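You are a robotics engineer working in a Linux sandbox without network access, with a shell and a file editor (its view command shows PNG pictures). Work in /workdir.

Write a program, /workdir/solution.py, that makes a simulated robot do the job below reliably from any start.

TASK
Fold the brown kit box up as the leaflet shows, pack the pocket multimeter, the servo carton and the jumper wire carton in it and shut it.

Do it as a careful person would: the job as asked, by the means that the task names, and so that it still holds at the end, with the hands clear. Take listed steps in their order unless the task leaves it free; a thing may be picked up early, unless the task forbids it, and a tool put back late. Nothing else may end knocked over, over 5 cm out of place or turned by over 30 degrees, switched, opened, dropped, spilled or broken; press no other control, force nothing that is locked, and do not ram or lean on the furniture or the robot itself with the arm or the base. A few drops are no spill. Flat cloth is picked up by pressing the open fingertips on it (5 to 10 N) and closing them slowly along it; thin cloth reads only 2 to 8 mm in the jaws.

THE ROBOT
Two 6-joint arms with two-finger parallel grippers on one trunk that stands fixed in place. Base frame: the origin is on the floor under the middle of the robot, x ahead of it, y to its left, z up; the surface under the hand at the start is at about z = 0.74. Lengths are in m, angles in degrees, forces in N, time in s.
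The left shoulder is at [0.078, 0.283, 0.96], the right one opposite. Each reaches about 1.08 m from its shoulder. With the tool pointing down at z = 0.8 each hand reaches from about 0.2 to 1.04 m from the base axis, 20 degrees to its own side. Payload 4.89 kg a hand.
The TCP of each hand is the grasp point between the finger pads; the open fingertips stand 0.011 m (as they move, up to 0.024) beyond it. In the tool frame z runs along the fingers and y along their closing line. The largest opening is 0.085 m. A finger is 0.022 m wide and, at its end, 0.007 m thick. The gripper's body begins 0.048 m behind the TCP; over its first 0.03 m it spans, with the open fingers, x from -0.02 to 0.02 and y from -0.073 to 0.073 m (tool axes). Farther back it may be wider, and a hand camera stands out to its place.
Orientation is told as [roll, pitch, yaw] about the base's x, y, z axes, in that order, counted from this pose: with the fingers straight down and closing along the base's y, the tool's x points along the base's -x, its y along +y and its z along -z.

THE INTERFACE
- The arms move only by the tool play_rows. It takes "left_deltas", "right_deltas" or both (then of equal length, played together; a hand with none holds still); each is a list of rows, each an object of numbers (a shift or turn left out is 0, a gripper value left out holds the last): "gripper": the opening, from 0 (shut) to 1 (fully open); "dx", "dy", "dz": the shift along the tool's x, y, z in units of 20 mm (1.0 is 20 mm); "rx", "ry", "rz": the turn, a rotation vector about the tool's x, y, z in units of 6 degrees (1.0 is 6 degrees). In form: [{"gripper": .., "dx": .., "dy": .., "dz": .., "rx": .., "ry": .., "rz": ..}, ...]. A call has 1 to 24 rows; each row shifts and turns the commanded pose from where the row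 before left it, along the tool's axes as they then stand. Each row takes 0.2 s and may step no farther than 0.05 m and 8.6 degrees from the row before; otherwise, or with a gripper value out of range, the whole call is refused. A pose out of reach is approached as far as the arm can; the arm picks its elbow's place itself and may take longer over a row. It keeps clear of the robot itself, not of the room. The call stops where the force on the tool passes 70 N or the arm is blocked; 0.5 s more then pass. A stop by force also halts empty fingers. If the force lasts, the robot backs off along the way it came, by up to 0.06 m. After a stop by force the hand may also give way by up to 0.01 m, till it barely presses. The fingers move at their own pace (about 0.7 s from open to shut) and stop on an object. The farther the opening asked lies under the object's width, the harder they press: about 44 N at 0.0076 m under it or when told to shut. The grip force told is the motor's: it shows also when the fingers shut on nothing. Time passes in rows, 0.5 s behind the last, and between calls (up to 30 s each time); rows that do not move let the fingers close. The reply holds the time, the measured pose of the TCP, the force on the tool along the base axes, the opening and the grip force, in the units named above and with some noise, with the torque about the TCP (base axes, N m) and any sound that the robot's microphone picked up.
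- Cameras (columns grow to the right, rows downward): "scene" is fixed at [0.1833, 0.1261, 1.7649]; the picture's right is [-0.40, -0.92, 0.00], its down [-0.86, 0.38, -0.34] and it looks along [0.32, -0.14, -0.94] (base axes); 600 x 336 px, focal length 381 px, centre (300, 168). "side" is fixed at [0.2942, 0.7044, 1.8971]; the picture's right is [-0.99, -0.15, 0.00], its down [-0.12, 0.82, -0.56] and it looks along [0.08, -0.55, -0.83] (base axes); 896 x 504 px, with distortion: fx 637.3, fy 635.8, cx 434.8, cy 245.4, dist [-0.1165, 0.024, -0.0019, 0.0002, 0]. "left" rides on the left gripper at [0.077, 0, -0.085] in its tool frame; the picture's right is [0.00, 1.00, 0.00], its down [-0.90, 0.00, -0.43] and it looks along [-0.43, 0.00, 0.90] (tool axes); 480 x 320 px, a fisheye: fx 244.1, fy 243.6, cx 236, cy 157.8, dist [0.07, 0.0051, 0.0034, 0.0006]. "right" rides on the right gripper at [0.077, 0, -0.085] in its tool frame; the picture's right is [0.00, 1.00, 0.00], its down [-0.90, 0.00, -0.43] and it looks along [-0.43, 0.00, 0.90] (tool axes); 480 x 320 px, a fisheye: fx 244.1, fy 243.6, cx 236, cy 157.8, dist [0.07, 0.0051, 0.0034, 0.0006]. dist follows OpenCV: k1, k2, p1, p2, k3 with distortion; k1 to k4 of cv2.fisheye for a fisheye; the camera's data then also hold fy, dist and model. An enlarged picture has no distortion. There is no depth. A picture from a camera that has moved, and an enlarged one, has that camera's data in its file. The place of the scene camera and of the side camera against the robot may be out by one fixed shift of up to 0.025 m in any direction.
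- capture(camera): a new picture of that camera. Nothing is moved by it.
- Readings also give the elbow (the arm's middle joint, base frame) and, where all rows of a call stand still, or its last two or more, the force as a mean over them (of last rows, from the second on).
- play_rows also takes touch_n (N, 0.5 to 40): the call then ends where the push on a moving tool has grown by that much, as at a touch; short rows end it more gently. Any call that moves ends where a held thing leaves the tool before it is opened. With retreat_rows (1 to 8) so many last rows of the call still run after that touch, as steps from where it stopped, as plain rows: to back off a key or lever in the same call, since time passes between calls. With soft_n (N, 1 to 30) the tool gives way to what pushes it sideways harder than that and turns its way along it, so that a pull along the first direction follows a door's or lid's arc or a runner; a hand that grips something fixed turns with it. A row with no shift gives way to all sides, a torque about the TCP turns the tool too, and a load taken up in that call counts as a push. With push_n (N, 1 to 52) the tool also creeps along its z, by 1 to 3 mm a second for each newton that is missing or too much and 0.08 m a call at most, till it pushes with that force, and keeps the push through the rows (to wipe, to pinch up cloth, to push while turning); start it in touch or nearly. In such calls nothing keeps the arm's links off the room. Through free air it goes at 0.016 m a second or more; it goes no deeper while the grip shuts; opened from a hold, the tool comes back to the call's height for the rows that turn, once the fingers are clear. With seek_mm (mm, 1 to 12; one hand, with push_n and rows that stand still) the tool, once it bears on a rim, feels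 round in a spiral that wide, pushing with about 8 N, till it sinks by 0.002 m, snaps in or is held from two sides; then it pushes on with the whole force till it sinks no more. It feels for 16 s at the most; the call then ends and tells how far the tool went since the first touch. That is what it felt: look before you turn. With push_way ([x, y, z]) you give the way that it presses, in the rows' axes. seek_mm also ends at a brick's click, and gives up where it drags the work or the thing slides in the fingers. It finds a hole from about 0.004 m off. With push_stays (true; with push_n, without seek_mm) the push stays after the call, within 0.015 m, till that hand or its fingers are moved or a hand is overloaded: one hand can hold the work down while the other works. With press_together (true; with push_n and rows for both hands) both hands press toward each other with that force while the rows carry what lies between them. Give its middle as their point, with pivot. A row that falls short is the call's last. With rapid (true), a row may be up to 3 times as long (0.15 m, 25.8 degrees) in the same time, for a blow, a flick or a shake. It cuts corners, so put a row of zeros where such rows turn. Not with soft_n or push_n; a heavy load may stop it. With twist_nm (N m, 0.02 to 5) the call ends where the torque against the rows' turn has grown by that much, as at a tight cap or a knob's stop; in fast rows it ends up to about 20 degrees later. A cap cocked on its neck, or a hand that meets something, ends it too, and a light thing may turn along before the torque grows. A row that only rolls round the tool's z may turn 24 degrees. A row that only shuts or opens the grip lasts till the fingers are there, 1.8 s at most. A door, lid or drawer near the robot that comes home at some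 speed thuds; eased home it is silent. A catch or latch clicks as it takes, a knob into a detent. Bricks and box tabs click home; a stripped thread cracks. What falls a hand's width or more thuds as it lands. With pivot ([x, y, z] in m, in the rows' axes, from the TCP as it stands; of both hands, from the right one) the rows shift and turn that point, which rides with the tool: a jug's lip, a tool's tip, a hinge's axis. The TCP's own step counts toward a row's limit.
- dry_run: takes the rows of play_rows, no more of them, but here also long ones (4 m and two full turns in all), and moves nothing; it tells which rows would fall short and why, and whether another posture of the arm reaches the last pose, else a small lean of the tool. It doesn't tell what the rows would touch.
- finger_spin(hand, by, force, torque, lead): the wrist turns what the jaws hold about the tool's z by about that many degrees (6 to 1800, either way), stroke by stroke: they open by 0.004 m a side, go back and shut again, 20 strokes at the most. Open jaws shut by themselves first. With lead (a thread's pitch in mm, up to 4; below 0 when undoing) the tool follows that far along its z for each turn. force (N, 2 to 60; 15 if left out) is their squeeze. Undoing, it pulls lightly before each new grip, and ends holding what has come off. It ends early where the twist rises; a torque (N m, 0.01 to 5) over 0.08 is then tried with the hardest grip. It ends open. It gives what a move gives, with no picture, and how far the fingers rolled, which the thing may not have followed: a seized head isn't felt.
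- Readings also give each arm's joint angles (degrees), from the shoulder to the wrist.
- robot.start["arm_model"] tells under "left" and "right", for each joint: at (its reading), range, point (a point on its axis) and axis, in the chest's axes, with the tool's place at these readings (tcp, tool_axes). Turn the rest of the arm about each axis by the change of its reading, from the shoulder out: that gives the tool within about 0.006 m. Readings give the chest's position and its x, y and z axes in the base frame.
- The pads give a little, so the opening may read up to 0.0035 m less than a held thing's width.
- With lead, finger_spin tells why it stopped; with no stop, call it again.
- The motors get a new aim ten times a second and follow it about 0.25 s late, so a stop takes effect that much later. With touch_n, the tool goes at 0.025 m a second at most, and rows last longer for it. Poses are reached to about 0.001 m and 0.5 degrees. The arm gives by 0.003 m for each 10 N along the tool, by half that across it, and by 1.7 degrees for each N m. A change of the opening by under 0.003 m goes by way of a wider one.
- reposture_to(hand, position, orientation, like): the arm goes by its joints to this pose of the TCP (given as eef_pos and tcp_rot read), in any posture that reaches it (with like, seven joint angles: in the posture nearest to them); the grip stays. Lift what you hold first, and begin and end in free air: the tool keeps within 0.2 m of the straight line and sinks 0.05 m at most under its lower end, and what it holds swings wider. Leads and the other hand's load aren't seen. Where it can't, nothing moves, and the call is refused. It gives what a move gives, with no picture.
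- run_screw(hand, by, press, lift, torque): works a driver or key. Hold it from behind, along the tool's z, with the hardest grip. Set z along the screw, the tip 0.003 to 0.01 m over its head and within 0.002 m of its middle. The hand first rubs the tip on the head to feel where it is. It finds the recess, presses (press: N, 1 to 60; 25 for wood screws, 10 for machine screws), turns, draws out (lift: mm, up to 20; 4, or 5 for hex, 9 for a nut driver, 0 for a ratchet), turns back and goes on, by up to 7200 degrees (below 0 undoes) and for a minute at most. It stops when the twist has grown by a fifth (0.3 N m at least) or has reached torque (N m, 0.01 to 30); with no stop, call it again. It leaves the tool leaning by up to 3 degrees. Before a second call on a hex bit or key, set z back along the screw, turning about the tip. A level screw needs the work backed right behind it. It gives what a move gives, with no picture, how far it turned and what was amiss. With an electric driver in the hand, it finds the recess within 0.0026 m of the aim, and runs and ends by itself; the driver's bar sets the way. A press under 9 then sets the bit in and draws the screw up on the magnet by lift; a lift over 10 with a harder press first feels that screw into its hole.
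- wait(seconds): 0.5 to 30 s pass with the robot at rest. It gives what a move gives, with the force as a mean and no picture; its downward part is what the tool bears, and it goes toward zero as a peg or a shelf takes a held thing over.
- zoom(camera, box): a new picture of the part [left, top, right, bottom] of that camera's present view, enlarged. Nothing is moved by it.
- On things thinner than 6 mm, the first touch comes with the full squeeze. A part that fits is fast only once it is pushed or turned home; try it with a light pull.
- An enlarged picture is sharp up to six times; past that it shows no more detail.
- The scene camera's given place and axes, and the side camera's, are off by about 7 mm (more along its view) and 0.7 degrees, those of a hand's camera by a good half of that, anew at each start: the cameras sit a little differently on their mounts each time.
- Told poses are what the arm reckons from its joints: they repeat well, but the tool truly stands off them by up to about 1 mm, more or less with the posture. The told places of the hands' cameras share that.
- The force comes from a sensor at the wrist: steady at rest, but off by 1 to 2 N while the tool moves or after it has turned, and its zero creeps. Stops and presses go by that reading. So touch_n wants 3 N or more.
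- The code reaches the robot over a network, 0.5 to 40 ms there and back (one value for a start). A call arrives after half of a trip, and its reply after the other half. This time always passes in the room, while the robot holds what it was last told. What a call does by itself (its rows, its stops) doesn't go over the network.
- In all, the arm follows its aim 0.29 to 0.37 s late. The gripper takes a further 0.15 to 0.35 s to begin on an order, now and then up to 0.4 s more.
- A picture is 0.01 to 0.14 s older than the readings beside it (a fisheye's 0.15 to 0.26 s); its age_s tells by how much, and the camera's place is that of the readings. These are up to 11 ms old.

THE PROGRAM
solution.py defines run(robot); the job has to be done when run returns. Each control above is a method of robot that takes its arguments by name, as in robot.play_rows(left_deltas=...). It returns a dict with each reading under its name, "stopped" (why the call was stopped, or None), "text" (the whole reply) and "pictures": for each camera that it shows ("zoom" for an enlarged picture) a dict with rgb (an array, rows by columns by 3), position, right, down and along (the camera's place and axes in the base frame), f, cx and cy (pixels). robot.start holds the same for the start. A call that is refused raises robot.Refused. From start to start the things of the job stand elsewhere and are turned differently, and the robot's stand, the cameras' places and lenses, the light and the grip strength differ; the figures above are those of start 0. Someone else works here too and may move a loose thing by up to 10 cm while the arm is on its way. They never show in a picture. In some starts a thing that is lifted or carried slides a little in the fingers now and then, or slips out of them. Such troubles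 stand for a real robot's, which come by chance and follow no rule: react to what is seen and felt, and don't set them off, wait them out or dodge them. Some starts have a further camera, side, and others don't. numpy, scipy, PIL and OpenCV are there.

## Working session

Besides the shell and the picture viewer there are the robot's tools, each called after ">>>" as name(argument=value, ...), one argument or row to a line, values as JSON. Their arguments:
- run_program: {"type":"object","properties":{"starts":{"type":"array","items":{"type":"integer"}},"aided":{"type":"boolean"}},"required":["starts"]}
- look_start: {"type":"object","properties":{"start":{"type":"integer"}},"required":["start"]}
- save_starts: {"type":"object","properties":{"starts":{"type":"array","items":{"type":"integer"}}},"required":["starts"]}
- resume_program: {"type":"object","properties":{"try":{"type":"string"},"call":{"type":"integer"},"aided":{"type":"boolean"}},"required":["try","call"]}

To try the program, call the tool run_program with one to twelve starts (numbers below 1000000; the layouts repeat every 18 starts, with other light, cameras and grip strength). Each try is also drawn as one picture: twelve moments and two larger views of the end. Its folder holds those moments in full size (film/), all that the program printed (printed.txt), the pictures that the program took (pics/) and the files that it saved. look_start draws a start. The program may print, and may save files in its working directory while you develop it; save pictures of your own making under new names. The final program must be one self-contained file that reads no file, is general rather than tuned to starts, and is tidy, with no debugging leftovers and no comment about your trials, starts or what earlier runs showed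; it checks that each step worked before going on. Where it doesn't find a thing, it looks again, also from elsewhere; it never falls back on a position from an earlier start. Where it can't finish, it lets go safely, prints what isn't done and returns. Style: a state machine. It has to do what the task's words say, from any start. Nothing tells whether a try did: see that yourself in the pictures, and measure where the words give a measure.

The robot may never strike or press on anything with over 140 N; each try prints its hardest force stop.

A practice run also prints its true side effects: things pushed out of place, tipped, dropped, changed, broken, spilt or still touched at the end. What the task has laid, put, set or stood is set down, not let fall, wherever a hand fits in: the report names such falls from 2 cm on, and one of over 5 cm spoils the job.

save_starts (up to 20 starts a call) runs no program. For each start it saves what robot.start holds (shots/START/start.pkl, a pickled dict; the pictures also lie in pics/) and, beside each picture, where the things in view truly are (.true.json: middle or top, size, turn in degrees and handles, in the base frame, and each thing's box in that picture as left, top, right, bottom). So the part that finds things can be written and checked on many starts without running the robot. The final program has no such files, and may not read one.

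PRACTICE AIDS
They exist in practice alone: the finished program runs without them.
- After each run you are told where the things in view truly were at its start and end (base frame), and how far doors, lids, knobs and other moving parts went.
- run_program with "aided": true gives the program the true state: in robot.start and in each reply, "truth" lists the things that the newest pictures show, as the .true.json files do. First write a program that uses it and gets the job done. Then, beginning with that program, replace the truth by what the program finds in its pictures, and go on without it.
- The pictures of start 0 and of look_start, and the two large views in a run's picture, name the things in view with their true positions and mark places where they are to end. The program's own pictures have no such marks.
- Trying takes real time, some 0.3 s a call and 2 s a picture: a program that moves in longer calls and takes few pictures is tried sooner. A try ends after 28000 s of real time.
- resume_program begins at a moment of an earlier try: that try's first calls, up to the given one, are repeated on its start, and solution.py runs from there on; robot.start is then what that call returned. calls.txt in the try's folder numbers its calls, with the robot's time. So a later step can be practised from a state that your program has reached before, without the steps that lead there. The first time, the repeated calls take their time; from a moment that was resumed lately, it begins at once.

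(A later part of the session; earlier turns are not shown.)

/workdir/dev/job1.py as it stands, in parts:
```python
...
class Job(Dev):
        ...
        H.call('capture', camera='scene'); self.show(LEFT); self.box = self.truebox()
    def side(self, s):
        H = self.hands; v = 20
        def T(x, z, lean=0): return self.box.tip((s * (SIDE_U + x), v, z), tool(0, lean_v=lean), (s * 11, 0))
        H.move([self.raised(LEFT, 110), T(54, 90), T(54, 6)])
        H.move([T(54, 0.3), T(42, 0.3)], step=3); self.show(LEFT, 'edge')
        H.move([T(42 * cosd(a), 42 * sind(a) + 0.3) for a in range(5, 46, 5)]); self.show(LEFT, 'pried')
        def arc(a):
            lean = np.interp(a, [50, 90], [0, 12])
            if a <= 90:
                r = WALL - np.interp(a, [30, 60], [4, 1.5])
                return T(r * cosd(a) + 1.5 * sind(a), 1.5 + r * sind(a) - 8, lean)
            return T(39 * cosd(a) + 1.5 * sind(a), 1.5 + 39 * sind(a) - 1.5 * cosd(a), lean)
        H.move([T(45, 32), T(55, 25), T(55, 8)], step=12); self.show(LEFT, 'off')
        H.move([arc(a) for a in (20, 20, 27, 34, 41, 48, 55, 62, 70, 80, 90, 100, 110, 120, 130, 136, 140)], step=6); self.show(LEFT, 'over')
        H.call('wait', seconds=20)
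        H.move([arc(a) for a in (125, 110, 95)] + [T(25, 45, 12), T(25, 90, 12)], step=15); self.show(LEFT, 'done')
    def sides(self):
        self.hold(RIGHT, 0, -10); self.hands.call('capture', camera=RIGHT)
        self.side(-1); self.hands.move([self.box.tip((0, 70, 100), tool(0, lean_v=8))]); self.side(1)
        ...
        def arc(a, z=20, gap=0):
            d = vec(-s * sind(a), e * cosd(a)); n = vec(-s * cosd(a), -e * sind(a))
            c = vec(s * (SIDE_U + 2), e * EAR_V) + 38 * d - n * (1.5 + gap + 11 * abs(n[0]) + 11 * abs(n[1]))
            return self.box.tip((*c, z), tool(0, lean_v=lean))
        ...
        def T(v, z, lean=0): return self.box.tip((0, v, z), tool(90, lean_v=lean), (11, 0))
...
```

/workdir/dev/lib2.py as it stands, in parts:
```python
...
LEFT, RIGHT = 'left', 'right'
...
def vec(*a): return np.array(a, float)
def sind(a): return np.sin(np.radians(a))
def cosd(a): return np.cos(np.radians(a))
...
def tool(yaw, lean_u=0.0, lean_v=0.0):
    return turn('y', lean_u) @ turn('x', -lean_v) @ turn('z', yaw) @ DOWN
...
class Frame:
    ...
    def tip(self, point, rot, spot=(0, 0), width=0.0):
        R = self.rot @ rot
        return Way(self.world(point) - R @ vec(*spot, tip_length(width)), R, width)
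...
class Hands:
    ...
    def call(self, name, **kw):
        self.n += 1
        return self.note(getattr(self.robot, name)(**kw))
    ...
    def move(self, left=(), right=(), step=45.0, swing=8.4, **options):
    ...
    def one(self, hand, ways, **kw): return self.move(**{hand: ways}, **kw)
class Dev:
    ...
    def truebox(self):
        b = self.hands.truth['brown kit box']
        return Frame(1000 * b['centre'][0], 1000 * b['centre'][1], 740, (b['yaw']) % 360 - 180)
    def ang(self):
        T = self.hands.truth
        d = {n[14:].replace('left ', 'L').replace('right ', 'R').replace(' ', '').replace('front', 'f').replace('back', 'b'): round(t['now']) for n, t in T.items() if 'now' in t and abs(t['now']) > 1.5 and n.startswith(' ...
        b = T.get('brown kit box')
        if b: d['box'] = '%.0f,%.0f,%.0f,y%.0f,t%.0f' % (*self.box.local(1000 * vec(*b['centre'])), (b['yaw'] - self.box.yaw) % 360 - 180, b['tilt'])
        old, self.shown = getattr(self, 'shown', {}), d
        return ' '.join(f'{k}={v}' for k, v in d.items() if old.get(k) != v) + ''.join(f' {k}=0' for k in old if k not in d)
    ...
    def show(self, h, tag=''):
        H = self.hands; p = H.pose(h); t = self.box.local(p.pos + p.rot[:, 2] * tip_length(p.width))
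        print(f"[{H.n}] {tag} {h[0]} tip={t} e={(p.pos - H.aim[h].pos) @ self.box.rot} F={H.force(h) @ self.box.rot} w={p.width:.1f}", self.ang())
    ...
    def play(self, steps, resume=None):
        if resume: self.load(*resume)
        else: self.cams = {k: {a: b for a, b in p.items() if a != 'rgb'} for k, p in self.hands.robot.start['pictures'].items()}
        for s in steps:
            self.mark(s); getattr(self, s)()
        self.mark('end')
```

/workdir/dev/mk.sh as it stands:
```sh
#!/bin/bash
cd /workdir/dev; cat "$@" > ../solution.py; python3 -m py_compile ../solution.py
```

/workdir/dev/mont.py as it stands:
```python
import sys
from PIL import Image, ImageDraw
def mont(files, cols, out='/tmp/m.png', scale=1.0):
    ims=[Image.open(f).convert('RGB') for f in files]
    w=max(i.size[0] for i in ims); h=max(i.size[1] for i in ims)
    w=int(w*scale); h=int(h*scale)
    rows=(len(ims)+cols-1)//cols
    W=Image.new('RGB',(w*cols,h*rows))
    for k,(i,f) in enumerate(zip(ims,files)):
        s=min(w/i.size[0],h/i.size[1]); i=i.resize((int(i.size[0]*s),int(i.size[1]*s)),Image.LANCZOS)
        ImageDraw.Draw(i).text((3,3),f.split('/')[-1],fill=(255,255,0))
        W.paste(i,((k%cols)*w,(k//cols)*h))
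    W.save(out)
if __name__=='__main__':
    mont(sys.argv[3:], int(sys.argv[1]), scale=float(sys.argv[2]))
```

>>> resume_program(
  try="014_start0",
  call=59,
  aided=true,
)

```text
start 0: the program ran to its end; ended at 188 s after 22 calls; force stops 0; side effects: homebox is still touched; homebox inner is still touched; picture: runs/017_start0/film.png
truly, at the start (base frame, m): brown kit box middle [0.416, -0.117, 0.741], turned 162.0 degrees; pocket multimeter middle [0.303, 0.266, 0.748], turned -105.0 degrees; brown kit box inside top [0.416, -0.118, 0.743], turned 162.0 degrees; servo carton middle [0.414, 0.177, 0.75], turned 75.0 degrees; jumper wire carton middle [0.548, 0.143, 0.748], turned -132.0 degrees; box leaflet middle [0.729, -0.027, 0.873], turned -87.0 degrees; brown kit box left back ear middle [0.504, -0.255, 0.741], turned to 0.0 degrees (shut 90.0, open 0.0); wiring chart middle [0.747, 0.585, 0.915], turned -90.0 degrees; brown kit box left side middle [0.536, -0.154, 0.741], turned to 0.0 degrees (shut 90.0, open 0.0); yellow patch plug middle [0.45, 0.328, 0.746], turned -90.0 degrees; yellow patch plug middle [0.45, 0.418, 0.746], turned -90.0 degrees; blue patch plug middle [0.45, 0.473, 0.746], turned -90.0 degrees; brown kit box left lid wing middle [0.463, -0.351, 0.741], turned to 0.0 degrees (shut 90.0, open 0.0); brown kit box left front ear middle [0.568, -0.052, 0.741], turned to -0.0 degrees (shut 90.0, open 0.0); yellow patch lead middle [0.349, 0.373, 0.743]; blue patch plug middle [0.45, 0.563, 0.746], turned -90.0 degrees
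truly, at the end (base frame, m): brown kit box middle [0.42, -0.139, 0.741], turned 173.0 degrees; pocket multimeter middle [0.303, 0.266, 0.748], turned -105.0 degrees; brown kit box inside top [0.42, -0.14, 0.743], turned 173.0 degrees; servo carton middle [0.414, 0.177, 0.75], turned 75.0 degrees; jumper wire carton middle [0.548, 0.143, 0.748], turned -132.0 degrees; brown kit box inner wall middle [0.429, -0.063, 0.815], turned to 21.1 degrees (shut 90.0, open 0.0); brown kit box back wall middle [0.407, -0.244, 0.741], turned to 0.3 degrees (shut 90.0, open 0.0); brown kit box wall top middle [0.431, -0.049, 0.792], turned to 23.0 degrees (shut 90.0, open 0.0); brown kit box right back ear middle [0.329, -0.211, 0.771], turned to 81.0 degrees (shut 90.0, open 0.0); brown kit box left back ear middle [0.491, -0.231, 0.771], turned to 80.3 degrees (shut 90.0, open 0.0); brown kit box front wall middle [0.43, -0.053, 0.765], turned to 78.7 degrees (shut 90.0, open 0.0); brown kit box right side middle [0.313, -0.126, 0.765], turned to 75.9 degrees (shut 90.0, open 0.0); brown kit box left side middle [0.526, -0.152, 0.765], turned to 76.5 degrees (shut 90.0, open 0.0); brown kit box right front ear middle [0.351, -0.05, 0.772], turned to 86.2 degrees (shut 90.0, open 0.0); brown kit box left front ear middle [0.508, -0.069, 0.772], turned to 86.3 degrees (shut 90.0, open 0.0); brown kit box lid middle [0.395, -0.343, 0.742], turned to -0.2 degrees (shut 90.0, open 0.0)
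truly, parts that move: brown kit box left back ear turns from 90 (shut) to 0 (open) degrees: 0 at the start, 0 to 80.3 on the way, 80.3 at the end; brown kit box left side turns from 90 (shut) to 0 (open) degrees: 0 at the start, 0 to 76.5 on the way, 76.5 at the end; brown kit box left lid wing turns from 90 (shut) to 0 (open) degrees: 0 at the start, 0 to 0.4 on the way, 0.4 at the end; brown kit box left front ear turns from 90 (shut) to 0 (open) degrees: -0 at the start, -0 to 122 on the way, 86.3 at the end; brown kit box lid turns from 90 (shut) to 0 (open) degrees: 0.2 at the start, -0.2 to 0.2 on the way, -0.2 at the end; brown kit box back wall turns from 90 (shut) to 0 (open) degrees: -0.1 at the start, -0.1 to 0.3 on the way, 0.3 at the end; brown kit box right lid wing turns from 90 (shut) to 0 (open) degrees: 0.4 at the start, 0.4 to 0.4 on the way, 0.4 at the end; brown kit box right back ear turns from 90 (shut) to 0 (open) degrees: 81 at the start, 81 to 81 on the way, 81 at the end
== front call=59 t=151.1
[62] hold r tip=[ -0.8 -31.5   8.9] e=[ 1.   0.1 12.3] F=[-3.1  1.9 42.9] w=0.0 Lbear=80 Lside=76 Lfear=78 Rbear=81 Rfear=78 Rside=75 box=0,-3,1,y0,t0
[65] edge l tip=[ -0.4 192.6   0.5] e=[-0.4  6.8  0.2] F=[ 3.5 14.6  3.4] w=0.0 box=0,0,1,y0,t0
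[66] pry 24 l tip=[ -0.7 189.4  16.7] e=[-0.6  7.1 -0.9] F=[ 2.4 15.5  1.6] w=0.0 walltop=9 innerwall=9 box=0,-1,1,y0,t0
[67] pry 48 l tip=[ -0.3 177.8  33.6] e=[-0.3  6.1  1.7] F=[ 2.6 12.9  8.2] w=0.0 walltop=14 innerwall=33 box=0,-2,1,y0,t0
[68] off l tip=[ -0.9 200.6   1.5] e=[-0.9  1.5 -0.5] F=[ 3.2 -3.7 -1.8] w=0.0 innerwall=12 walltop=0
[69] up 5 l tip=[ -0.5 189.8   1.4] e=[-0.5  1.6 -0.1] F=[ 4.6 -3.2  0.9] w=0.0 
[70] up 15 l tip=[ -0.8 184.5  13.3] e=[-0.8  1.6 -0.4] F=[ 1.8 -0.8 -2.4] w=0.0 fwall=5 walltop=4 innerwall=15
[71] up 25 l tip=[ -0.7 174.5  25.7] e=[-0.7  1.2 -0.8] F=[ 2.  -0.4 -1.9] w=0.0 fwall=10 walltop=8 innerwall=21
[72] up 45 l tip=[ -1.  156.4  53.5] e=[-1.   1.9 -0.5] F=[ 1.8 -0.9 -1.8] w=0.0 fwall=28 walltop=10 innerwall=23
[73] up 70 l tip=[ -0.5 122.   76. ] e=[-0.6  2.6 -0.6] F=[ 2.9 -0.5 -1.4] w=0.0 fwall=55
[74] up 90 l tip=[-1.  88.2 81.6] e=[-1.   1.9 -0.8] F=[ 1.8 -1.  -1.2] w=0.0 Lfear=86 fwall=79 walltop=9 innerwall=22 Rfear=86
== roll call=74 t=178.3
[75] bend 30 l tip=[-0.6 75.2 75.6] e=[-0.6  2.6 -0.8] F=[ 1.7 -1.2  0. ] w=0.0 Lfear=92 fwall=91 walltop=8 innerwall=20 Rfear=92
[76] bend 60 l tip=[-0.1 61.9 67.7] e=[-0.1  2.4  1.2] F=[ 2.5 -1.   4.2] w=0.0 Lside=75 Lfear=118 fwall=96 walltop=18 innerwall=30 Rfear=117 Rside=74
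[77] bend 80 l tip=[ 0.1 56.1 59.5] e=[-0.   1.5  2.8] F=[ 1.2 -1.1  7.4] w=0.0 Lside=74 walltop=36 innerwall=32 Rfear=119
[78] bend 100 l tip=[ 0.1 55.1 58.9] e=[ 0.1  1.5 13.1] F=[-3.9  2.7 29.5] w=0.0 Lside=75 Lfear=120 fwall=97 walltop=37 innerwall=36 Rfear=123
[79] bend 115 l tip=[ 0.3 55.1 56.6] e=[ 0.2 -0.4 20. ] F=[-6.1 -0.  46.9] w=0.0 Lside=76 Lfear=122 walltop=39 innerwall=37 Rfear=125 Rside=76
[80] released l tip=[-0.6 58.3 95.3] e=[-0.7  2.3 -1.3] F=[ 2.8 -2.8 -1.4] w=0.0 Lfear=86 fwall=79 walltop=23 innerwall=21 Rfear=86
== end call=81 t=187.5
```

```bash
cd /workdir; ls runs/017_start0/pics runs/017_start0/film; python3 dev/mont.py 2 0.8 runs/017_start0/pics/*_zoom.png runs/017_start0/film/10*.png
```

```text
runs/017_start0/film:
00_151s.png
01_151s.png
02_160s.png
03_160s.png
04_160s.png
05_169s.png
06_169s.png
07_178s.png
08_178s.png
09_178s.png
10_188s.png
11_188s.png

runs/017_start0/pics:
079_zoom.json
079_zoom.png
083_left.json
083_left.png
104_zoom.json
104_zoom.png
```

View /tmp/m.png

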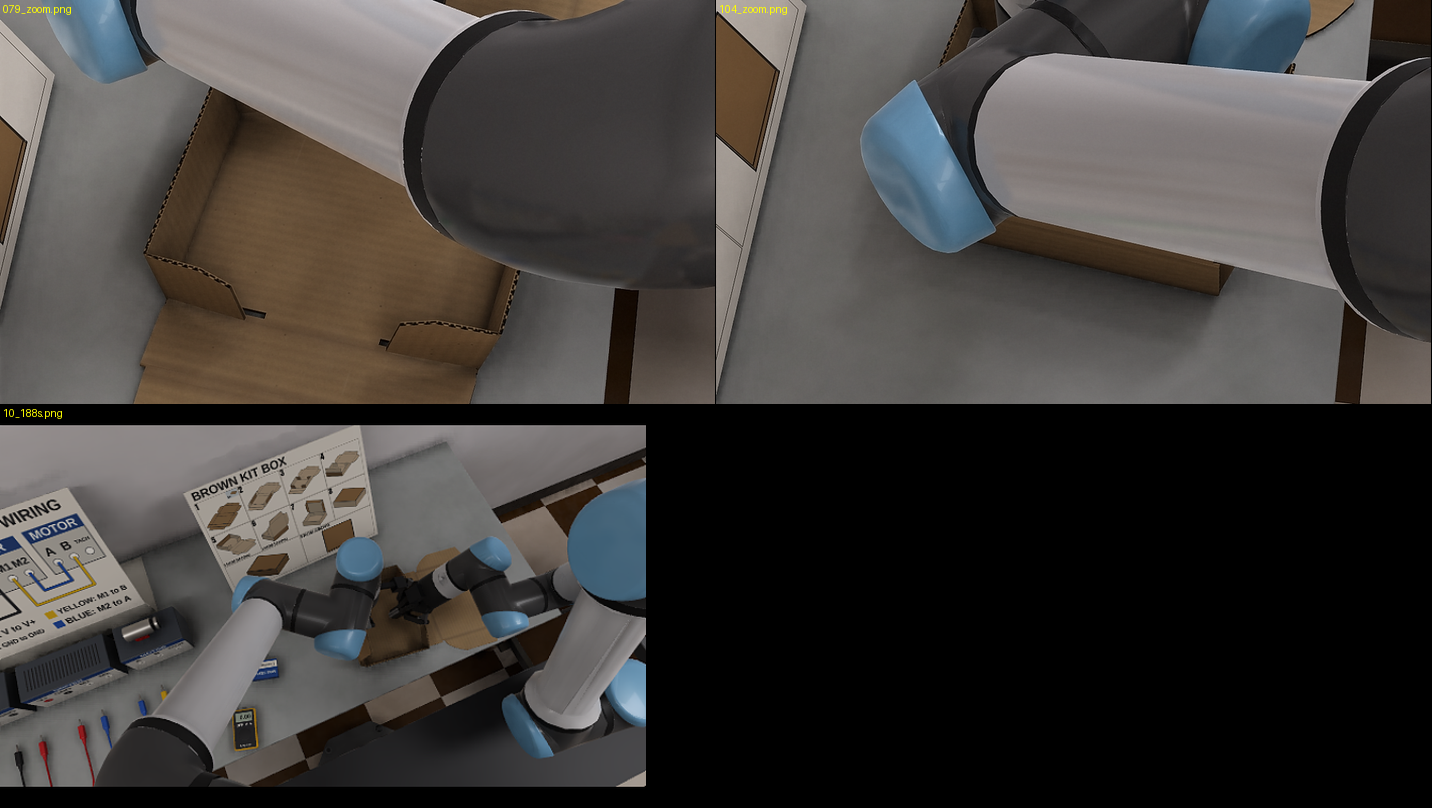

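```bash
cd /workdir; cut -c1-200 runs/012_start0/printed.txt; grep -n "held\|released" runs/011_start0/printed.txt | cut -c1-150 | head -4
```

```text
[47] 130 l tip=[89.8  0.3 34.6] e=[1.1 0.3 0.8] F=[2.2 0.5 1.5] w=0.0 Lside=126.5 Rside=41.9 box=[0.0, 0.0, 1.0, 0, 0]
[48] held l tip=[89.3  0.4 33.9] e=[0.8 0.4 0.1] F=[0.7 0.  2.4] w=0.0 Lside=127.8 Rside=41.9 box=[0.0, 0.0, 1.0, 0, 0]
[49] released l tip=[167.4   0.3  34.4] e=[ 0.   0.2 -0.6] F=[-1.4  0.8 -0.5] w=0.0 Lside=75.8 Rside=41.9 box=[0.0, 0.0, 1.0, 0, 0]
[51]  r tip=[ -0.4 -51.    9. ] e=[ 1.5  0.6 11.4] F=[-1.7  0.8 39. ] w=0.0 Lside=75.8 Rside=41.9 box=[-1.0, -0.0, 1.0, 0, 0]
[52] 160 l tip=[80.2 30.3 25.2] e=[3.7 0.4 7.5] F=[ 5.9  0.2 15.6] w=0.0 Lside=144.6 Lbackear=-20.1 Rside=41.9 Lfrontear=-20.1 box=[-1.0, -0.0, 1.0, 0, 0]
[53] released l tip=[167.5  30.5  33.8] e=[ 0.1  0.4 -1.2] F=[-1.5  0.8 -0.8] w=0.0 Lside=80.8 Lbackear=-9.3 Rside=41.9 Lfrontear=-9.4 box=[-1.0, -0.0, 1.0, 0, 0]
[54] 170 l tip=[78.6 30.6 21.8] e=[ 4.1  0.6 10.6] F=[ 4.   3.  22.2] w=0.0 Lside=150.3 Lbackear=-37.7 Rside=41.9 Lfrontear=-37.7 box=[-1.0, -0.0, 1.0, 0, 0]
[55] released l tip=[167.5  30.2  34.6] e=[ 0.1  0.2 -0.4] F=[-1.3  1.5 -0.2] w=0.0 Lside=85.1 Lbackear=-28.1 Rside=41.9 Lfrontear=-28.1 box=[-1.0, -0.0, 1.0, 0, 0]
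[56] 177 l tip=[75.5 30.  15.4] e=[2.  0.1 8.9] F=[-1.5  1.8 21.6] w=0.0 Lside=160.8 Lbackear=-77.1 Rside=41.9 Lfrontear=-77.1 box=[-1.0, -0.0, 1.0, 0, 0]
[57] released l tip=[167.5  29.7  34.3] e=[ 0.1 -0.3 -0.7] F=[-1.   0.8 -0.5] w=0.0 Lside=89.2 Lbackear=-37.1 Rside=41.9 Lfrontear=-37.0 box=[-1.0, -0.0, 1.0, 0, 0]
[58] 177 l tip=[75.6 30.1 15.3] e=[2.1 0.1 8.8] F=[-1.   1.4 21.3] w=0.0 Lside=160.9 Lbackear=-77.7 Rside=41.9 Lfrontear=-77.7 box=[-1.0, -0.0, 1.0, 0, 0]
[59] held l tip=[75.7 30.1 15.1] e=[2.2 0.1 8.6] F=[-0.7  1.7 21.3] w=0.0 Lside=161.0 Lbackear=-78.9 Rside=41.9 Lfrontear=-78.8 box=[-1.0, -0.0, 1.0, 0, 0]
[60] released l tip=[168.2  30.3  34.6] e=[ 0.8  0.2 -0.4] F=[-1.1  1.1 -0.5] w=0.0 Lside=96.4 Lbackear=-45.2 Rside=41.9 Lfrontear=-45.2 box=[-1.0, -0.0, 1.0, 0, 0]
[62] 180 l tip=[-75.7  30.5  15. ] e=[-2.3  0.5 10.5] F=[-17.2   3.5  29.9] w=0.0 Lside=96.4 Lbackear=-45.2 Rside=161.7 Lfrontear=-45.2 Rbackear=-78.9 Rfrontear=-78.3 box=[0.0, 0.0, 1.0, 0, 0]
[63] released l tip=[-166.6   31.1   34.6] e=[ 0.9  1.1 -0.4] F=[-0.9  1.6  0. ] w=0.0 Lside=96.4 Lbackear=-45.2 Rside=83.8 Lfrontear=-45.2 Rbackear=-38.0 Rfrontear=-37.8 box=[0.0, 0.0, 1.0, 0, 0]
[66] later r tip=[  0. -51.   9.] e=[ 1.9  0.7 11.4] F=[-1.9 -2.1 39.3] w=0.0 Lside=96.4 Lbackear=-45.2 Rside=83.8 Lfrontear=-45.2 Rbackear=-38.0 Rfrontear=-37.8 box=[0.0, 0.0, 1.0, 0, 0]
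12:[17] released l tip=[-157.8    0.2   35.3] e=[-0.3  0.2  0.3] F=[-1.3  1.3  0.1] w=0.0 Rside=42.4 box=[1.0, 0.0, 1.0, 0, 0]
14:[19] held l tip=[-113.7    0.4   40.2] e=[0.2 0.3 0.2] F=[-0.5  1.4 -0.1] w=0.0 Rside=42.4 box=[1.0, 0.0, 1.0, 0, 0]
15:[20] released l tip=[-157.7    0.4   35.3] e=[-0.3  0.5  0.3] F=[-0.8  1.   0. ] w=0.0 Rside=42.4 box=[1.0, 0.0, 1.0, 0, 0]
17:[22] released l tip=[-157.5    0.7   34.6] e=[-0.   0.8 -0.4] F=[-0.5  0.9  0.8] w=0.0 Rside=42.4 box=[1.0, 0.0, 1.0, 0, 0]
```

```bash
cd /workdir/dev; python3 - <<'EOF'
s=open('job1.py').read()
s=s.replace("def side(self, s):","def side(self, s, tests=((140, 20),)):")
a=s.index("        H.move([arc(a) for a in (20, 20, 27"); b=s.index("    def sides(self)")
s=s[:a]+'''        H.move([arc(a) for a in (20, 20, 27, 34, 41, 48, 55, 62, 70, 80, 90)], step=6)
        for top, hold in tests:
            H.move([arc(a) for a in np.linspace(90, top, 6)], step=12); self.show(LEFT, f'over {top} {hold}')
            while hold > 0: H.call('wait', seconds=min(30, hold)); hold -= 30
            H.move([arc(a) for a in (125, 110, 95)] + [T(15, 42, 12)], step=15); print('    rest', self.ang())
        H.move([T(25, 90, 12)])
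'''+s[b:]
s+='''    def creep(self):
        self.hold(RIGHT, 0, -10); self.hands.call('capture', camera=RIGHT)
        self.side(-1, [(140, 0), (140, 5), (140, 10), (140, 20), (140, 30), (140, 60)]); self.hands.move([self.box.tip((0, 70, 100), tool(0, lean_v=8))])
        self.side(1, [(156, 20), (156, 20)])
'''
open('job1.py','w').write(s)
EOF
cat > r.py <<'EOF'
STEPS = ['creep']
def run(robot):
    j = Job(robot); j.play(STEPS, (14, 'sides'))
EOF
./mk.sh lib2.py job1.py r.py
```

```text
(no output)
```

>>> resume_program(
  try="014_start0",
  call=6,
  aided=true,
)

```text
start 0: the program ran to its end; ended at 246 s after 40 calls; force stops 0; side effects: homebox is still touched; picture: runs/018_start0/film.png
truly, at the start (base frame, m): brown kit box middle [0.416, -0.117, 0.741], turned 162.0 degrees; pocket multimeter middle [0.303, 0.266, 0.748], turned -105.0 degrees; brown kit box inside top [0.416, -0.118, 0.743], turned 162.0 degrees; servo carton middle [0.414, 0.177, 0.75], turned 75.0 degrees; jumper wire carton middle [0.548, 0.143, 0.748], turned -132.0 degrees; box leaflet middle [0.729, -0.027, 0.873], turned -87.0 degrees; brown kit box left back ear middle [0.504, -0.255, 0.741], turned to 0.0 degrees (shut 90.0, open 0.0); wiring chart middle [0.747, 0.585, 0.915], turned -90.0 degrees; brown kit box left side middle [0.536, -0.154, 0.741], turned to 0.0 degrees (shut 90.0, open 0.0); yellow patch plug middle [0.45, 0.328, 0.746], turned -90.0 degrees; yellow patch plug middle [0.45, 0.418, 0.746], turned -90.0 degrees; blue patch plug middle [0.45, 0.473, 0.746], turned -90.0 degrees; brown kit box left lid wing middle [0.463, -0.351, 0.741], turned to 0.0 degrees (shut 90.0, open 0.0); brown kit box left front ear middle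 [0.568, -0.052, 0.741], turned to -0.0 degrees (shut 90.0, open 0.0); yellow patch lead middle [0.349, 0.373, 0.743]; blue patch plug middle [0.45, 0.563, 0.746], turned -90.0 degrees
truly, at the end (base frame, m): brown kit box middle [0.419, -0.135, 0.741], turned 173.0 degrees; pocket multimeter middle [0.303, 0.266, 0.748], turned -105.0 degrees; brown kit box inside top [0.419, -0.136, 0.743], turned 173.0 degrees; servo carton middle [0.414, 0.177, 0.75], turned 75.0 degrees; jumper wire carton middle [0.548, 0.143, 0.748], turned -132.0 degrees; brown kit box back wall middle [0.407, -0.24, 0.741], turned to 0.2 degrees (shut 90.0, open 0.0); brown kit box left side middle [0.52, -0.147, 0.766], turned to 91.1 degrees (shut 90.0, open 0.0); brown kit box right side middle [0.315, -0.122, 0.765], turned to 80.6 degrees (shut 90.0, open 0.0); brown kit box left front ear middle [0.546, -0.045, 0.766], turned to -27.8 degrees (shut 90.0, open 0.0); brown kit box front wall middle [0.432, -0.03, 0.742], turned to 0.1 degrees (shut 90.0, open 0.0); brown kit box right back ear middle [0.302, -0.226, 0.765], turned to -1.3 degrees (shut 90.0, open 0.0); brown kit box left back ear middle [0.52, -0.249, 0.766], turned to -27.8 degrees (shut 90.0, open 0.0); brown kit box wall top middle [0.435, -0.002, 0.742], turned to 0.2 degrees (shut 90.0, open 0.0); brown kit box right front ear middle [0.327, -0.015, 0.765], turned to -1.3 degrees (shut 90.0, open 0.0); brown kit box inner wall middle [0.438, 0.024, 0.742], turned to -0.0 degrees (shut 90.0, open 0.0); box leaflet middle [0.729, -0.027, 0.873], turned -87.0 degrees
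truly, parts that move: brown kit box left back ear turns from 90 (shut) to 0 (open) degrees: 0 at the start, -51.6 to 0.2 on the way, -27.8 at the end; brown kit box left side turns from 90 (shut) to 0 (open) degrees: 0 at the start, 0 to 152.5 on the way, 91.1 at the end; brown kit box left lid wing turns from 90 (shut) to 0 (open) degrees: 0 at the start, 0 to 0.2 on the way, 0.2 at the end; brown kit box left front ear turns from 90 (shut) to 0 (open) degrees: -0 at the start, -51.7 to -0 on the way, -27.8 at the end; brown kit box front wall turns from 90 (shut) to 0 (open) degrees: -0 at the start, -0 to 0.1 on the way, 0.1 at the end; brown kit box back wall turns from 90 (shut) to 0 (open) degrees: -0 at the start, -0 to 0.2 on the way, 0.2 at the end; brown kit box wall top turns from 90 (shut) to 0 (open) degrees: -0 at the start, -0 to 0.3 on the way, 0.2 at the end; brown kit box inner wall turns from 90 (shut) to 0 (open) degrees: 0 at the start, 0 to 0 on the way, -0 at the end
== creep call=6 t=11.8
[8] hold r tip=[-0.9 -0.6  9. ] e=[ 1.   1.  12.4] F=[-4.2  1.7 41.1] w=0.0 box=0,0,1,y0,t0
[11] edge l tip=[-159.9   20.7    0.5] e=[-5.   0.6  0.2] F=[-13.1   0.5   2.4] w=0.0 
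[12] pried l tip=[-148.4   20.7   30.8] e=[-5.8  0.6  0.8] F=[-15.1   1.8   4.9] w=0.0 Rside=39 box=2,0,1,y0,t0
[13] off l tip=[-168.6   20.9    8.4] e=[-1.   0.8  0.4] F=[0.1 0.3 0.3] w=0.0 Rside=14
[15] over 140 0 l tip=[-84.9  20.1  29.6] e=[-1.3  0.1  1.9] F=[-3.6 -0.8  4.4] w=0.0 Rside=135
    rest Rside=71
[17] over 140 5 l tip=[-84.5  20.5  29.5] e=[-0.9  0.5  1.8] F=[-4.2 -0.1  4. ] w=0.0 Rbear=-2 Rfear=-2 Rside=136
    rest Rside=79 Rbear=0 Rfear=0
[20] over 140 10 l tip=[-85.6  20.4  28.9] e=[-1.9  0.4  1.2] F=[-4.   0.4  3.2] w=0.0 Rside=135
    rest Rside=80
[23] over 140 20 l tip=[-85.   20.   28.9] e=[-1.4 -0.1  1.2] F=[-3.6  0.4  4.7] w=0.0 Rbear=-2 Rfear=-2 Rside=135
    rest Rside=81 box=2,-1,1,y0,t0 Rbear=0 Rfear=0
[26] over 140 30 l tip=[-85.6  19.7  28.7] e=[-1.9 -0.3  1. ] F=[-3.7  0.3  3.1] w=0.0 Rside=135
    rest Rside=81
[29] over 140 60 l tip=[-85.8  19.6  28.3] e=[-2.1 -0.4  0.6] F=[-3.6 -0.6  2.5] w=0.0 Rside=135
    rest Rside=81
[36] edge l tip=[160.1  20.3   2.2] e=[5.1 0.3 1.9] F=[18.   1.2 -0.3] w=0.0 Lside=2 box=0,-1,1,y0,t0
[37] pried l tip=[146.8  20.7  34.4] e=[4.2 0.7 4.4] F=[13.3  1.9  6.2] w=0.0 Lside=45
[38] off l tip=[165.5  19.8   8. ] e=[-2.  -0.3  0. ] F=[-0.1  0.8 -0.8] w=0.0 Lside=18
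[40] over 156 20 l tip=[81.6 19.6 25.8] e=[ 3.6 -0.3  7.1] F=[13.  -0.3 11.7] w=0.0 Lbear=-16 Lside=143 Lfear=-16
    rest Lbear=-25 Lside=90 Lfear=-24
[43] over 156 20 l tip=[79.4 20.  22.6] e=[1.6 0.  3.9] F=[8.8 0.3 7.5] w=0.0 Lbear=-37 Lside=149 Lfear=-37
    rest Lbear=-28 Lside=91 Lfear=-28 box=-1,-1,1,y0,t0
== end call=46 t=246.0
```

```bash
cd /workdir/dev; cat > job1.py <<'EOF'
CARD = 3.0
SIDE_U, EAR_V, WALL = 101.5, 78.0, 48.0
class Job(Dev):
    def raised(self, hand, z):
        w = self.hands.aim[hand]
        return w._replace(pos=vec(*w.pos[:2], max(w.pos[2], self.box.origin[2] + z)))
    def hold(self, hand, u, v, over=80):
        s = 1 if hand == LEFT else -1
        R = tool(-90 * s, lean_v=35 * s); at = lambda z: self.box.tip((u, v, z), R, (11, 0))
        self.hands.one(hand, [self.raised(hand, over), at(over), at(12)])
        self.hands.one(hand, [self.box.tip((u - 1.5, v, -10), R, (11, 0))], step=5); self.show(hand, 'hold')
    def place(self):
        H = self.hands; self.box = b = self.truebox()
        goal = Frame(*self.goal, 740, 0)
        def grip(f, s, z): return f.tip((0, 165 if s > 0 else -190, z), tool(-90 * s, lean_v=-10 if s < 0 else 10), (11, 0))
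        H.move([self.raised(LEFT, 300)._replace(width=0)], [self.raised(RIGHT, 330)._replace(width=0)])
        H.move([grip(b, 1, 300), grip(b, 1, 15)], [grip(b, -1, 300), grip(b, -1, 15)])
        H.move([grip(b, 1, -2)], [grip(b, -1, -2)], step=4)
        fs = [Frame(*(b.origin + (goal.origin - b.origin) * k), b.yaw * (1 - k)) for k in np.linspace(0, 1, 10)[1:]]
        H.move([grip(f, 1, -2) for f in fs], [grip(f, -1, -2) for f in fs]); self.box = goal; self.show(LEFT); self.show(RIGHT)
        H.move([grip(goal, 1, 10), grip(goal, 1, 120)], [grip(goal, -1, 10), grip(goal, -1, 120)])
        H.call('capture', camera='scene'); self.box = self.truebox()
    def side(self, s):
        H = self.hands; v = 20
        def T(x, z, lean=0): return self.box.tip((s * (SIDE_U + x), v, z), tool(0, lean_v=lean), (s * 11, 0))
        H.move([self.raised(LEFT, 110), T(54, 90), T(54, 6)])
        H.move([T(54, 0.3), T(42, 0.3)], step=3)
        H.move([T(42 * cosd(a), 42 * sind(a) + 0.3) for a in range(5, 46, 5)]); self.show(LEFT, 'pried')
        def arc(a):
            lean = np.interp(a, [50, 90], [0, 12])
            if a <= 90:
                r = WALL - np.interp(a, [30, 60], [4, 1.5])
                return T(r * cosd(a) + 1.5 * sind(a), 1.5 + r * sind(a) - 8, lean)
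            return T(39 * cosd(a) + 1.5 * sind(a), 1.5 + 39 * sind(a) - 1.5 * cosd(a), lean)
        H.move([T(45, 32), T(55, 25), T(55, 8)], step=12)
        H.move([arc(a) for a in (20, 20, 27, 34, 41, 48, 55, 62, 70, 80, 90, 100, 110, 120, 130, 140, 147, 154, 160)], step=7)
        H.call('wait', seconds=10); self.show(LEFT, 'over')
        H.move([arc(a) for a in (140, 125, 110, 95)] + [T(15, 45, 12), T(15, 90, 12)], step=15); self.show(LEFT, 'done')
    def sides(self):
        self.hold(RIGHT, 0, -10); self.hands.call('capture', camera=RIGHT)
        self.side(-1); self.hands.move([self.box.tip((0, 70, 100), tool(0, lean_v=8))]); self.side(1)
    def ear(self, s, e, top=140):
        H = self.hands; lean = 8
        def arc(a, z=20, gap=0):
            d = vec(-s * sind(a), e * cosd(a)); n = vec(-s * cosd(a), -e * sind(a))
            c = vec(s * SIDE_U, e * EAR_V) + 38 * d - n * (1.5 + gap + 11 * abs(n[0]) + 11 * abs(n[1]))
            return self.box.tip((*c, z), tool(0, lean_v=lean))
        H.move([self.raised(LEFT, 90), arc(-40, 70, 8), arc(-40, 20, 8)])
        H.move([arc(a) for a in np.linspace(-40, top, 16)], step=12); self.show(LEFT, 'ear')
        H.move([arc(a) for a in np.linspace(top, 70, 6)] + [arc(60, 20, 5), arc(60, 70, 5)], step=20); self.show(LEFT, 'done')
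    def front_ears(self):
        self.hold(RIGHT, 0, -50, 30); self.hands.call('capture', camera=RIGHT)
        self.ear(1, 1); self.ear(-1, 1)
    def back_ears(self):
        self.hold(RIGHT, 0, -175, 40); self.hands.call('capture', camera=RIGHT)
        self.ear(-1, -1); self.hands.move([self.box.tip((0, -50, 90), tool(0, lean_v=8))]); self.ear(1, -1)
    def crease(self):
        H = self.hands
        def T(v, z, lean=0): return self.box.tip((0, v, z), tool(90, lean_v=lean), (11, 0))
        H.move([self.raised(LEFT, 110), T(188, 110)])
        self.hold(RIGHT, 0, -40, 90); H.call('capture', camera=LEFT); self.box = self.truebox()
        H.move([T(188, 6)])
        H.move([T(188, 0.3), T(174.5, 0.3)], step=3)
        H.move([T(132 + 42.5 * cosd(a), 0.3 + 42.5 * sind(a)) for a in np.linspace(4, 48, 10)], step=10); self.show(LEFT, 'pried')
        H.move([T(175, 32), T(188, 25), T(188, 4)], step=12); self.show(LEFT, 'off')
        def arc(a):
            v, z = 129.7 + 6.6 * cosd(a / 2), 1.5 + 6.6 * sind(a / 2)
            if a <= 90:
                r = 45.2 - np.interp(a, [30, 60], [5, 2])
                return T(v + r * cosd(a) + 1.5 * sind(a), z + r * sind(a) - 8)
            return T(v + 36 * cosd(a) + 1.5 * sind(a), z + 36 * sind(a) - 1.5 * cosd(a))
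        for a0, a1 in ((14, 40), (40, 65), (65, 90), (90, 130), (130, 172)):
            H.move([arc(a) for a in np.linspace(a0, a1, 5)], step=7); self.show(LEFT, f'crease {a1}')
        H.call('wait', seconds=8)
        H.move([arc(a) for a in (150, 130, 110, 95)] + [T(150, 48), T(150, 100)], step=15); self.show(LEFT, 'done'); H.call('capture', camera=LEFT)
EOF
cat > r.py <<'EOF'
STEPS = ['place', 'sides', 'front_ears', 'back_ears', 'crease']
def run(robot):
    j = Job(robot); j.goal = (415, -150); j.play(STEPS)
EOF
./mk.sh lib2.py job1.py r.py; python3 fake.py 0
```

```text
0 goal=(418,-130) t=138 calls=59  | sides: gap=29(kn-kn@14)
```

>>> run_program(
  starts=[0],
  aided=true,
)

```text
start 0: the program ran to its end; ended at 153 s after 59 calls; force stops 0; side effects: homebox is still touched; picture: runs/019_start0/film.png
truly, at the start (base frame, m): brown kit box middle [0.416, -0.117, 0.741], turned 162.0 degrees; pocket multimeter middle [0.303, 0.266, 0.748], turned -105.0 degrees; brown kit box inside top [0.416, -0.118, 0.743], turned 162.0 degrees; servo carton middle [0.414, 0.177, 0.75], turned 75.0 degrees; jumper wire carton middle [0.548, 0.143, 0.748], turned -132.0 degrees; box leaflet middle [0.729, -0.027, 0.873], turned -87.0 degrees; brown kit box left back ear middle [0.504, -0.255, 0.741], turned to 0.0 degrees (shut 90.0, open 0.0); wiring chart middle [0.747, 0.585, 0.915], turned -90.0 degrees; brown kit box left side middle [0.536, -0.154, 0.741], turned to 0.0 degrees (shut 90.0, open 0.0); yellow patch plug middle [0.45, 0.328, 0.746], turned -90.0 degrees; yellow patch plug middle [0.45, 0.418, 0.746], turned -90.0 degrees; blue patch plug middle [0.45, 0.473, 0.746], turned -90.0 degrees; brown kit box left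 lid wing middle [0.463, -0.351, 0.741], turned to 0.0 degrees (shut 90.0, open 0.0); brown kit box left front ear middle [0.568, -0.052, 0.741], turned to -0.0 degrees (shut 90.0, open 0.0); yellow patch lead middle [0.349, 0.373, 0.743]; blue patch plug middle [0.45, 0.563, 0.746], turned -90.0 degrees
truly, at the end (base frame, m): brown kit box middle [0.421, -0.145, 0.741], turned 174.0 degrees; pocket multimeter middle [0.303, 0.266, 0.748], turned -105.0 degrees; brown kit box inside top [0.421, -0.147, 0.743], turned 174.0 degrees; servo carton middle [0.414, 0.177, 0.75], turned 75.0 degrees; jumper wire carton middle [0.548, 0.143, 0.748], turned -132.0 degrees; brown kit box back wall middle [0.41, -0.251, 0.741], turned to 0.2 degrees (shut 90.0, open 0.0); brown kit box right back ear middle [0.335, -0.224, 0.768], turned to 71.9 degrees (shut 90.0, open 0.0); brown kit box left back ear middle [0.49, -0.24, 0.768], turned to 71.5 degrees (shut 90.0, open 0.0); brown kit box inner wall middle [0.434, -0.011, 0.765], turned to 92.0 degrees (shut 90.0, open 0.0); brown kit box right side middle [0.318, -0.135, 0.766], turned to 84.9 degrees (shut 90.0, open 0.0); brown kit box left side middle [0.524, -0.156, 0.765], turned to 83.8 degrees (shut 90.0, open 0.0); brown kit box wall top middle [0.434, -0.013, 0.742], turned to 1.5 degrees (shut 90.0, open 0.0); brown kit box front wall middle [0.431, -0.04, 0.741], turned to -0.0 degrees (shut 90.0, open 0.0); brown kit box left front ear middle [0.506, -0.066, 0.768], turned to 71.4 degrees (shut 90.0, open 0.0); brown kit box right front ear middle [0.353, -0.049, 0.768], turned to 67.9 degrees (shut 90.0, open 0.0); brown kit box lid middle [0.4, -0.351, 0.742], turned to -0.2 degrees (shut 90.0, open 0.0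)
truly, parts that move: brown kit box left back ear turns from 90 (shut) to 0 (open) degrees: 0 at the start, -56.2 to 140.3 on the way, 71.5 at the end; brown kit box left side turns from 90 (shut) to 0 (open) degrees: 0 at the start, 0 to 153.9 on the way, 83.8 at the end; brown kit box left lid wing turns from 90 (shut) to 0 (open) degrees: 0 at the start, 0 to 0.4 on the way, 0.4 at the end; brown kit box left front ear turns from 90 (shut) to 0 (open) degrees: -0 at the start, -56.2 to 134.8 on the way, 71.4 at the end; brown kit box inner wall turns from 90 (shut) to 0 (open) degrees: 0 at the start, 0 to 154.9 on the way, 92 at the end; brown kit box lid turns from 90 (shut) to 0 (open) degrees: 0 at the start, -0.2 to 0.1 on the way, -0.2 at the end; brown kit box wall top turns from 90 (shut) to 0 (open) degrees: -0 at the start, -0.2 to 13.7 on the way, 1.5 at the end; brown kit box front wall turns from 90 (shut) to 0 (open) degrees: -0 at the start, -0.2 to 8.7 on the way, -0 at the end
92
[20] pried l tip=[147.8  22.2  34.2] e=[5.2 2.1 4.2] F=[12.1  1.7  4.1] w=0.0 Lside=44 box=1,0,1,y0,t0
[23] over l tip=[78.2 21.3 20.4] e=[1.7 1.2 4.2] F=[3.1 1.4 7.1] w=0.0 Lbear=-56 Lside=154 Lfear=-56
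[24] done l tip=[127.8  21.   90.7] e=[0.2 0.9 0.7] F=[-0.2  0.6 -0.9] w=0.0 Lbear=-29 Lside=91 Lfear=-29
== front_ears call=24 t=72.5
[26] hold r tip=[ -0.5 -40.9   9. ] e=[ 0.9 -0.2 12.4] F=[-3.6  1.7 40.8] w=0.0 box=1,-1,1,y0,t0
[29] ear l tip=[65.6 60.7 20.5] e=[1.5 0.8 0.5] F=[-1.1  1.  -0.6] w=0.0 Lside=88 Lfear=135
[30] done l tip=[ 80.8 116.4  70.4] e=[1.4 0.7 0.4] F=[-0.4  0.2 -1.2] w=0.0 Lside=85 Lfear=71
[32] ear l tip=[-62.8  61.   19.6] e=[ 1.2  1.1 -0.4] F=[ 0.2  1.  -0.2] w=0.0 Rfear=134 Rside=91
[33] done l tip=[-78.6 116.4  69.5] e=[ 0.7  0.7 -0.5] F=[-0.7  0.8 -0.9] w=0.0 Rfear=68 Rside=88
== back_ears call=33 t=94.2
[35] hold r tip=[  -0.9 -165.6    8.8] e=[ 0.5  0.1 12.3] F=[-4.7  3.4 45.9] w=0.0 box=0,-1,1,y0,t0
[38] ear l tip=[-62.5 -59.1  19.8] e=[ 1.4  0.7 -0.2] F=[ 0.1 -0.3  0.1] w=0.0 Rbear=141 Rside=90 box=0,-1,2,y0,t0
[39] done l tip=[ -78.  -114.9   69.3] e=[ 1.3  0.7 -0.7] F=[ 0.2  0.6 -0.3] w=0.0 Rbear=72 Rside=84
[42] ear l tip=[ 65.2 -59.4  19.4] e=[ 1.1  0.4 -0.6] F=[-0.4 -0.6 -0.3] w=0.0 Lbear=140 Lside=89 box=1,-1,2,y0,t0
[43] done l tip=[  81.1 -114.7   68.5] e=[ 1.7  0.9 -1.5] F=[-0.3  0.6 -0.9] w=0.0 Lbear=72 Lside=84 box=1,-1,1,y0,t0
== crease call=43 t=117.5
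[46] hold r tip=[ -0.7 -31.2   8.8] e=[ 0.7 -0.5 12.3] F=[-4.1 -2.3 39. ] w=0.0 box=1,-2,1,y0,t0
[50] pried l tip=[  1.9 178.   33.9] e=[1.8 6.2 2. ] F=[ 2.7 14.8 10.6] w=0.0 innerwall=35 walltop=12 box=0,-1,1,y0,t0
[51] off l tip=[  1.  199.7   2.8] e=[ 0.9  0.8 -1.2] F=[ 2.9 -3.5 -1.4] w=0.0 innerwall=13 walltop=0
[52] crease 40 l tip=[  1.1 182.7  21.3] e=[ 1.   3.2 -0.9] F=[3.2 6.2 1.2] w=0.0 innerwall=29 walltop=9
[53] crease 65 l tip=[  1.1 168.   35.4] e=[ 1.1  2.  -0.8] F=[3.2 2.3 1.7] w=0.0 innerwall=48 walltop=14 box=0,-2,1,y0,t0
[54] crease 90 l tip=[  1.3 148.1  40.7] e=[ 1.2  1.3 -0.7] F=[ 3.2  0.  -0.2] w=0.0 innerwall=69 walltop=12 fwall=7 box=0,-1,1,y0,t0
[55] crease 130 l tip=[  1.1 123.3  35.1] e=[ 1.   1.8 -0.9] F=[ 4.5  1.1 -0.3] w=0.0 innerwall=114 fwall=9
[56] crease 172 l tip=[  1.5 106.2  14.7] e=[1.4 0.5 0.1] F=[ 3.9 -0.5  1.9] w=0.0 Lfear=82 innerwall=155 walltop=11 Rfear=82 Rside=85 fwall=0
[58] done l tip=[  1.4 160.9  98.5] e=[ 1.4 -0.1 -1.5] F=[ 3.2 -4.3 -2.1] w=0.0 Lfear=71 innerwall=92 Rfear=68 walltop=0
== end call=59 t=152.7
```

```bash
cd /workdir/dev; cat >> job1.py <<'EOF'
    def front(self):
        H = self.hands
        def T(v, z, lean, w=85): return self.box.tip((0, v, z), tool(0, lean_v=lean), (0, w / 2), w)
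        H.move([T(150, 100, 3)]); H.move([T(150, 20, 3), T(146, 0.8, 3), T(138, 0.8, 3), T(131.5, 0.8, 3)], step=6); self.show(LEFT, 'edge')
        def arc(a):
            lean = np.interp(a, [0, 10, 45], [3, 5, 35])
            if a <= 50:
                r = 56.3 - np.interp(a, [0, 20, 45], [6, 5, 0]); d = np.interp(a, [0, 20, 45], [0.7, 3, 14])
                return T(81.5 + r * cosd(a) + 1.5 * sind(a) - d * sind(lean), 1.5 + r * sind(a) - 1.5 * cosd(a) * (a > 0) - d * cosd(lean) + 1.5 * (a < 10), lean)
            r = np.interp(a, [50, 88], [40, 29])
            return T(81.5 + r * cosd(a) + 1.5 * sind(a), 1.5 + r * sind(a) - 1.5 * cosd(a), lean)
        for a0, a1 in ((4, 20), (20, 45), (45, 70), (70, 89)):
            H.move([arc(a) for a in np.linspace(a0, a1, 5)], step=7); self.show(LEFT, f'up {a1}')
    def roll(self):
        H = self.hands
        def T(v, z, lean, w=85): return self.box.tip((0, v, z), tool(0, lean_v=lean), (0, w / 2), w)
        for z, lean, w in ((30, 35, 70), (30, 35, 55), (30, 33, 45), (30, 22, 39), (30, 10, 34), (28, 0, 28), (24, 0, 20), (22, 0, 14), (22, 0, 9), (22, 0, 3)):
            H.move([T(83, z, lean, w)] * 3, step=7, swing=5); self.show(LEFT, f'roll {w} grip {H.reading["left_gripper_force"]}')
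        H.move([T(83, 22, 0, 3)._replace(width=30)] * 4); H.move([self.raised(LEFT, 150)]); H.call('capture', camera=LEFT); self.show(LEFT, 'released')
EOF
cat > r.py <<'EOF'
STEPS = ['front', 'roll']
def run(robot):
    j = Job(robot); j.play(STEPS, (19, 'end'))
EOF
./mk.sh lib2.py job1.py r.py
```

```text
(no output)
```

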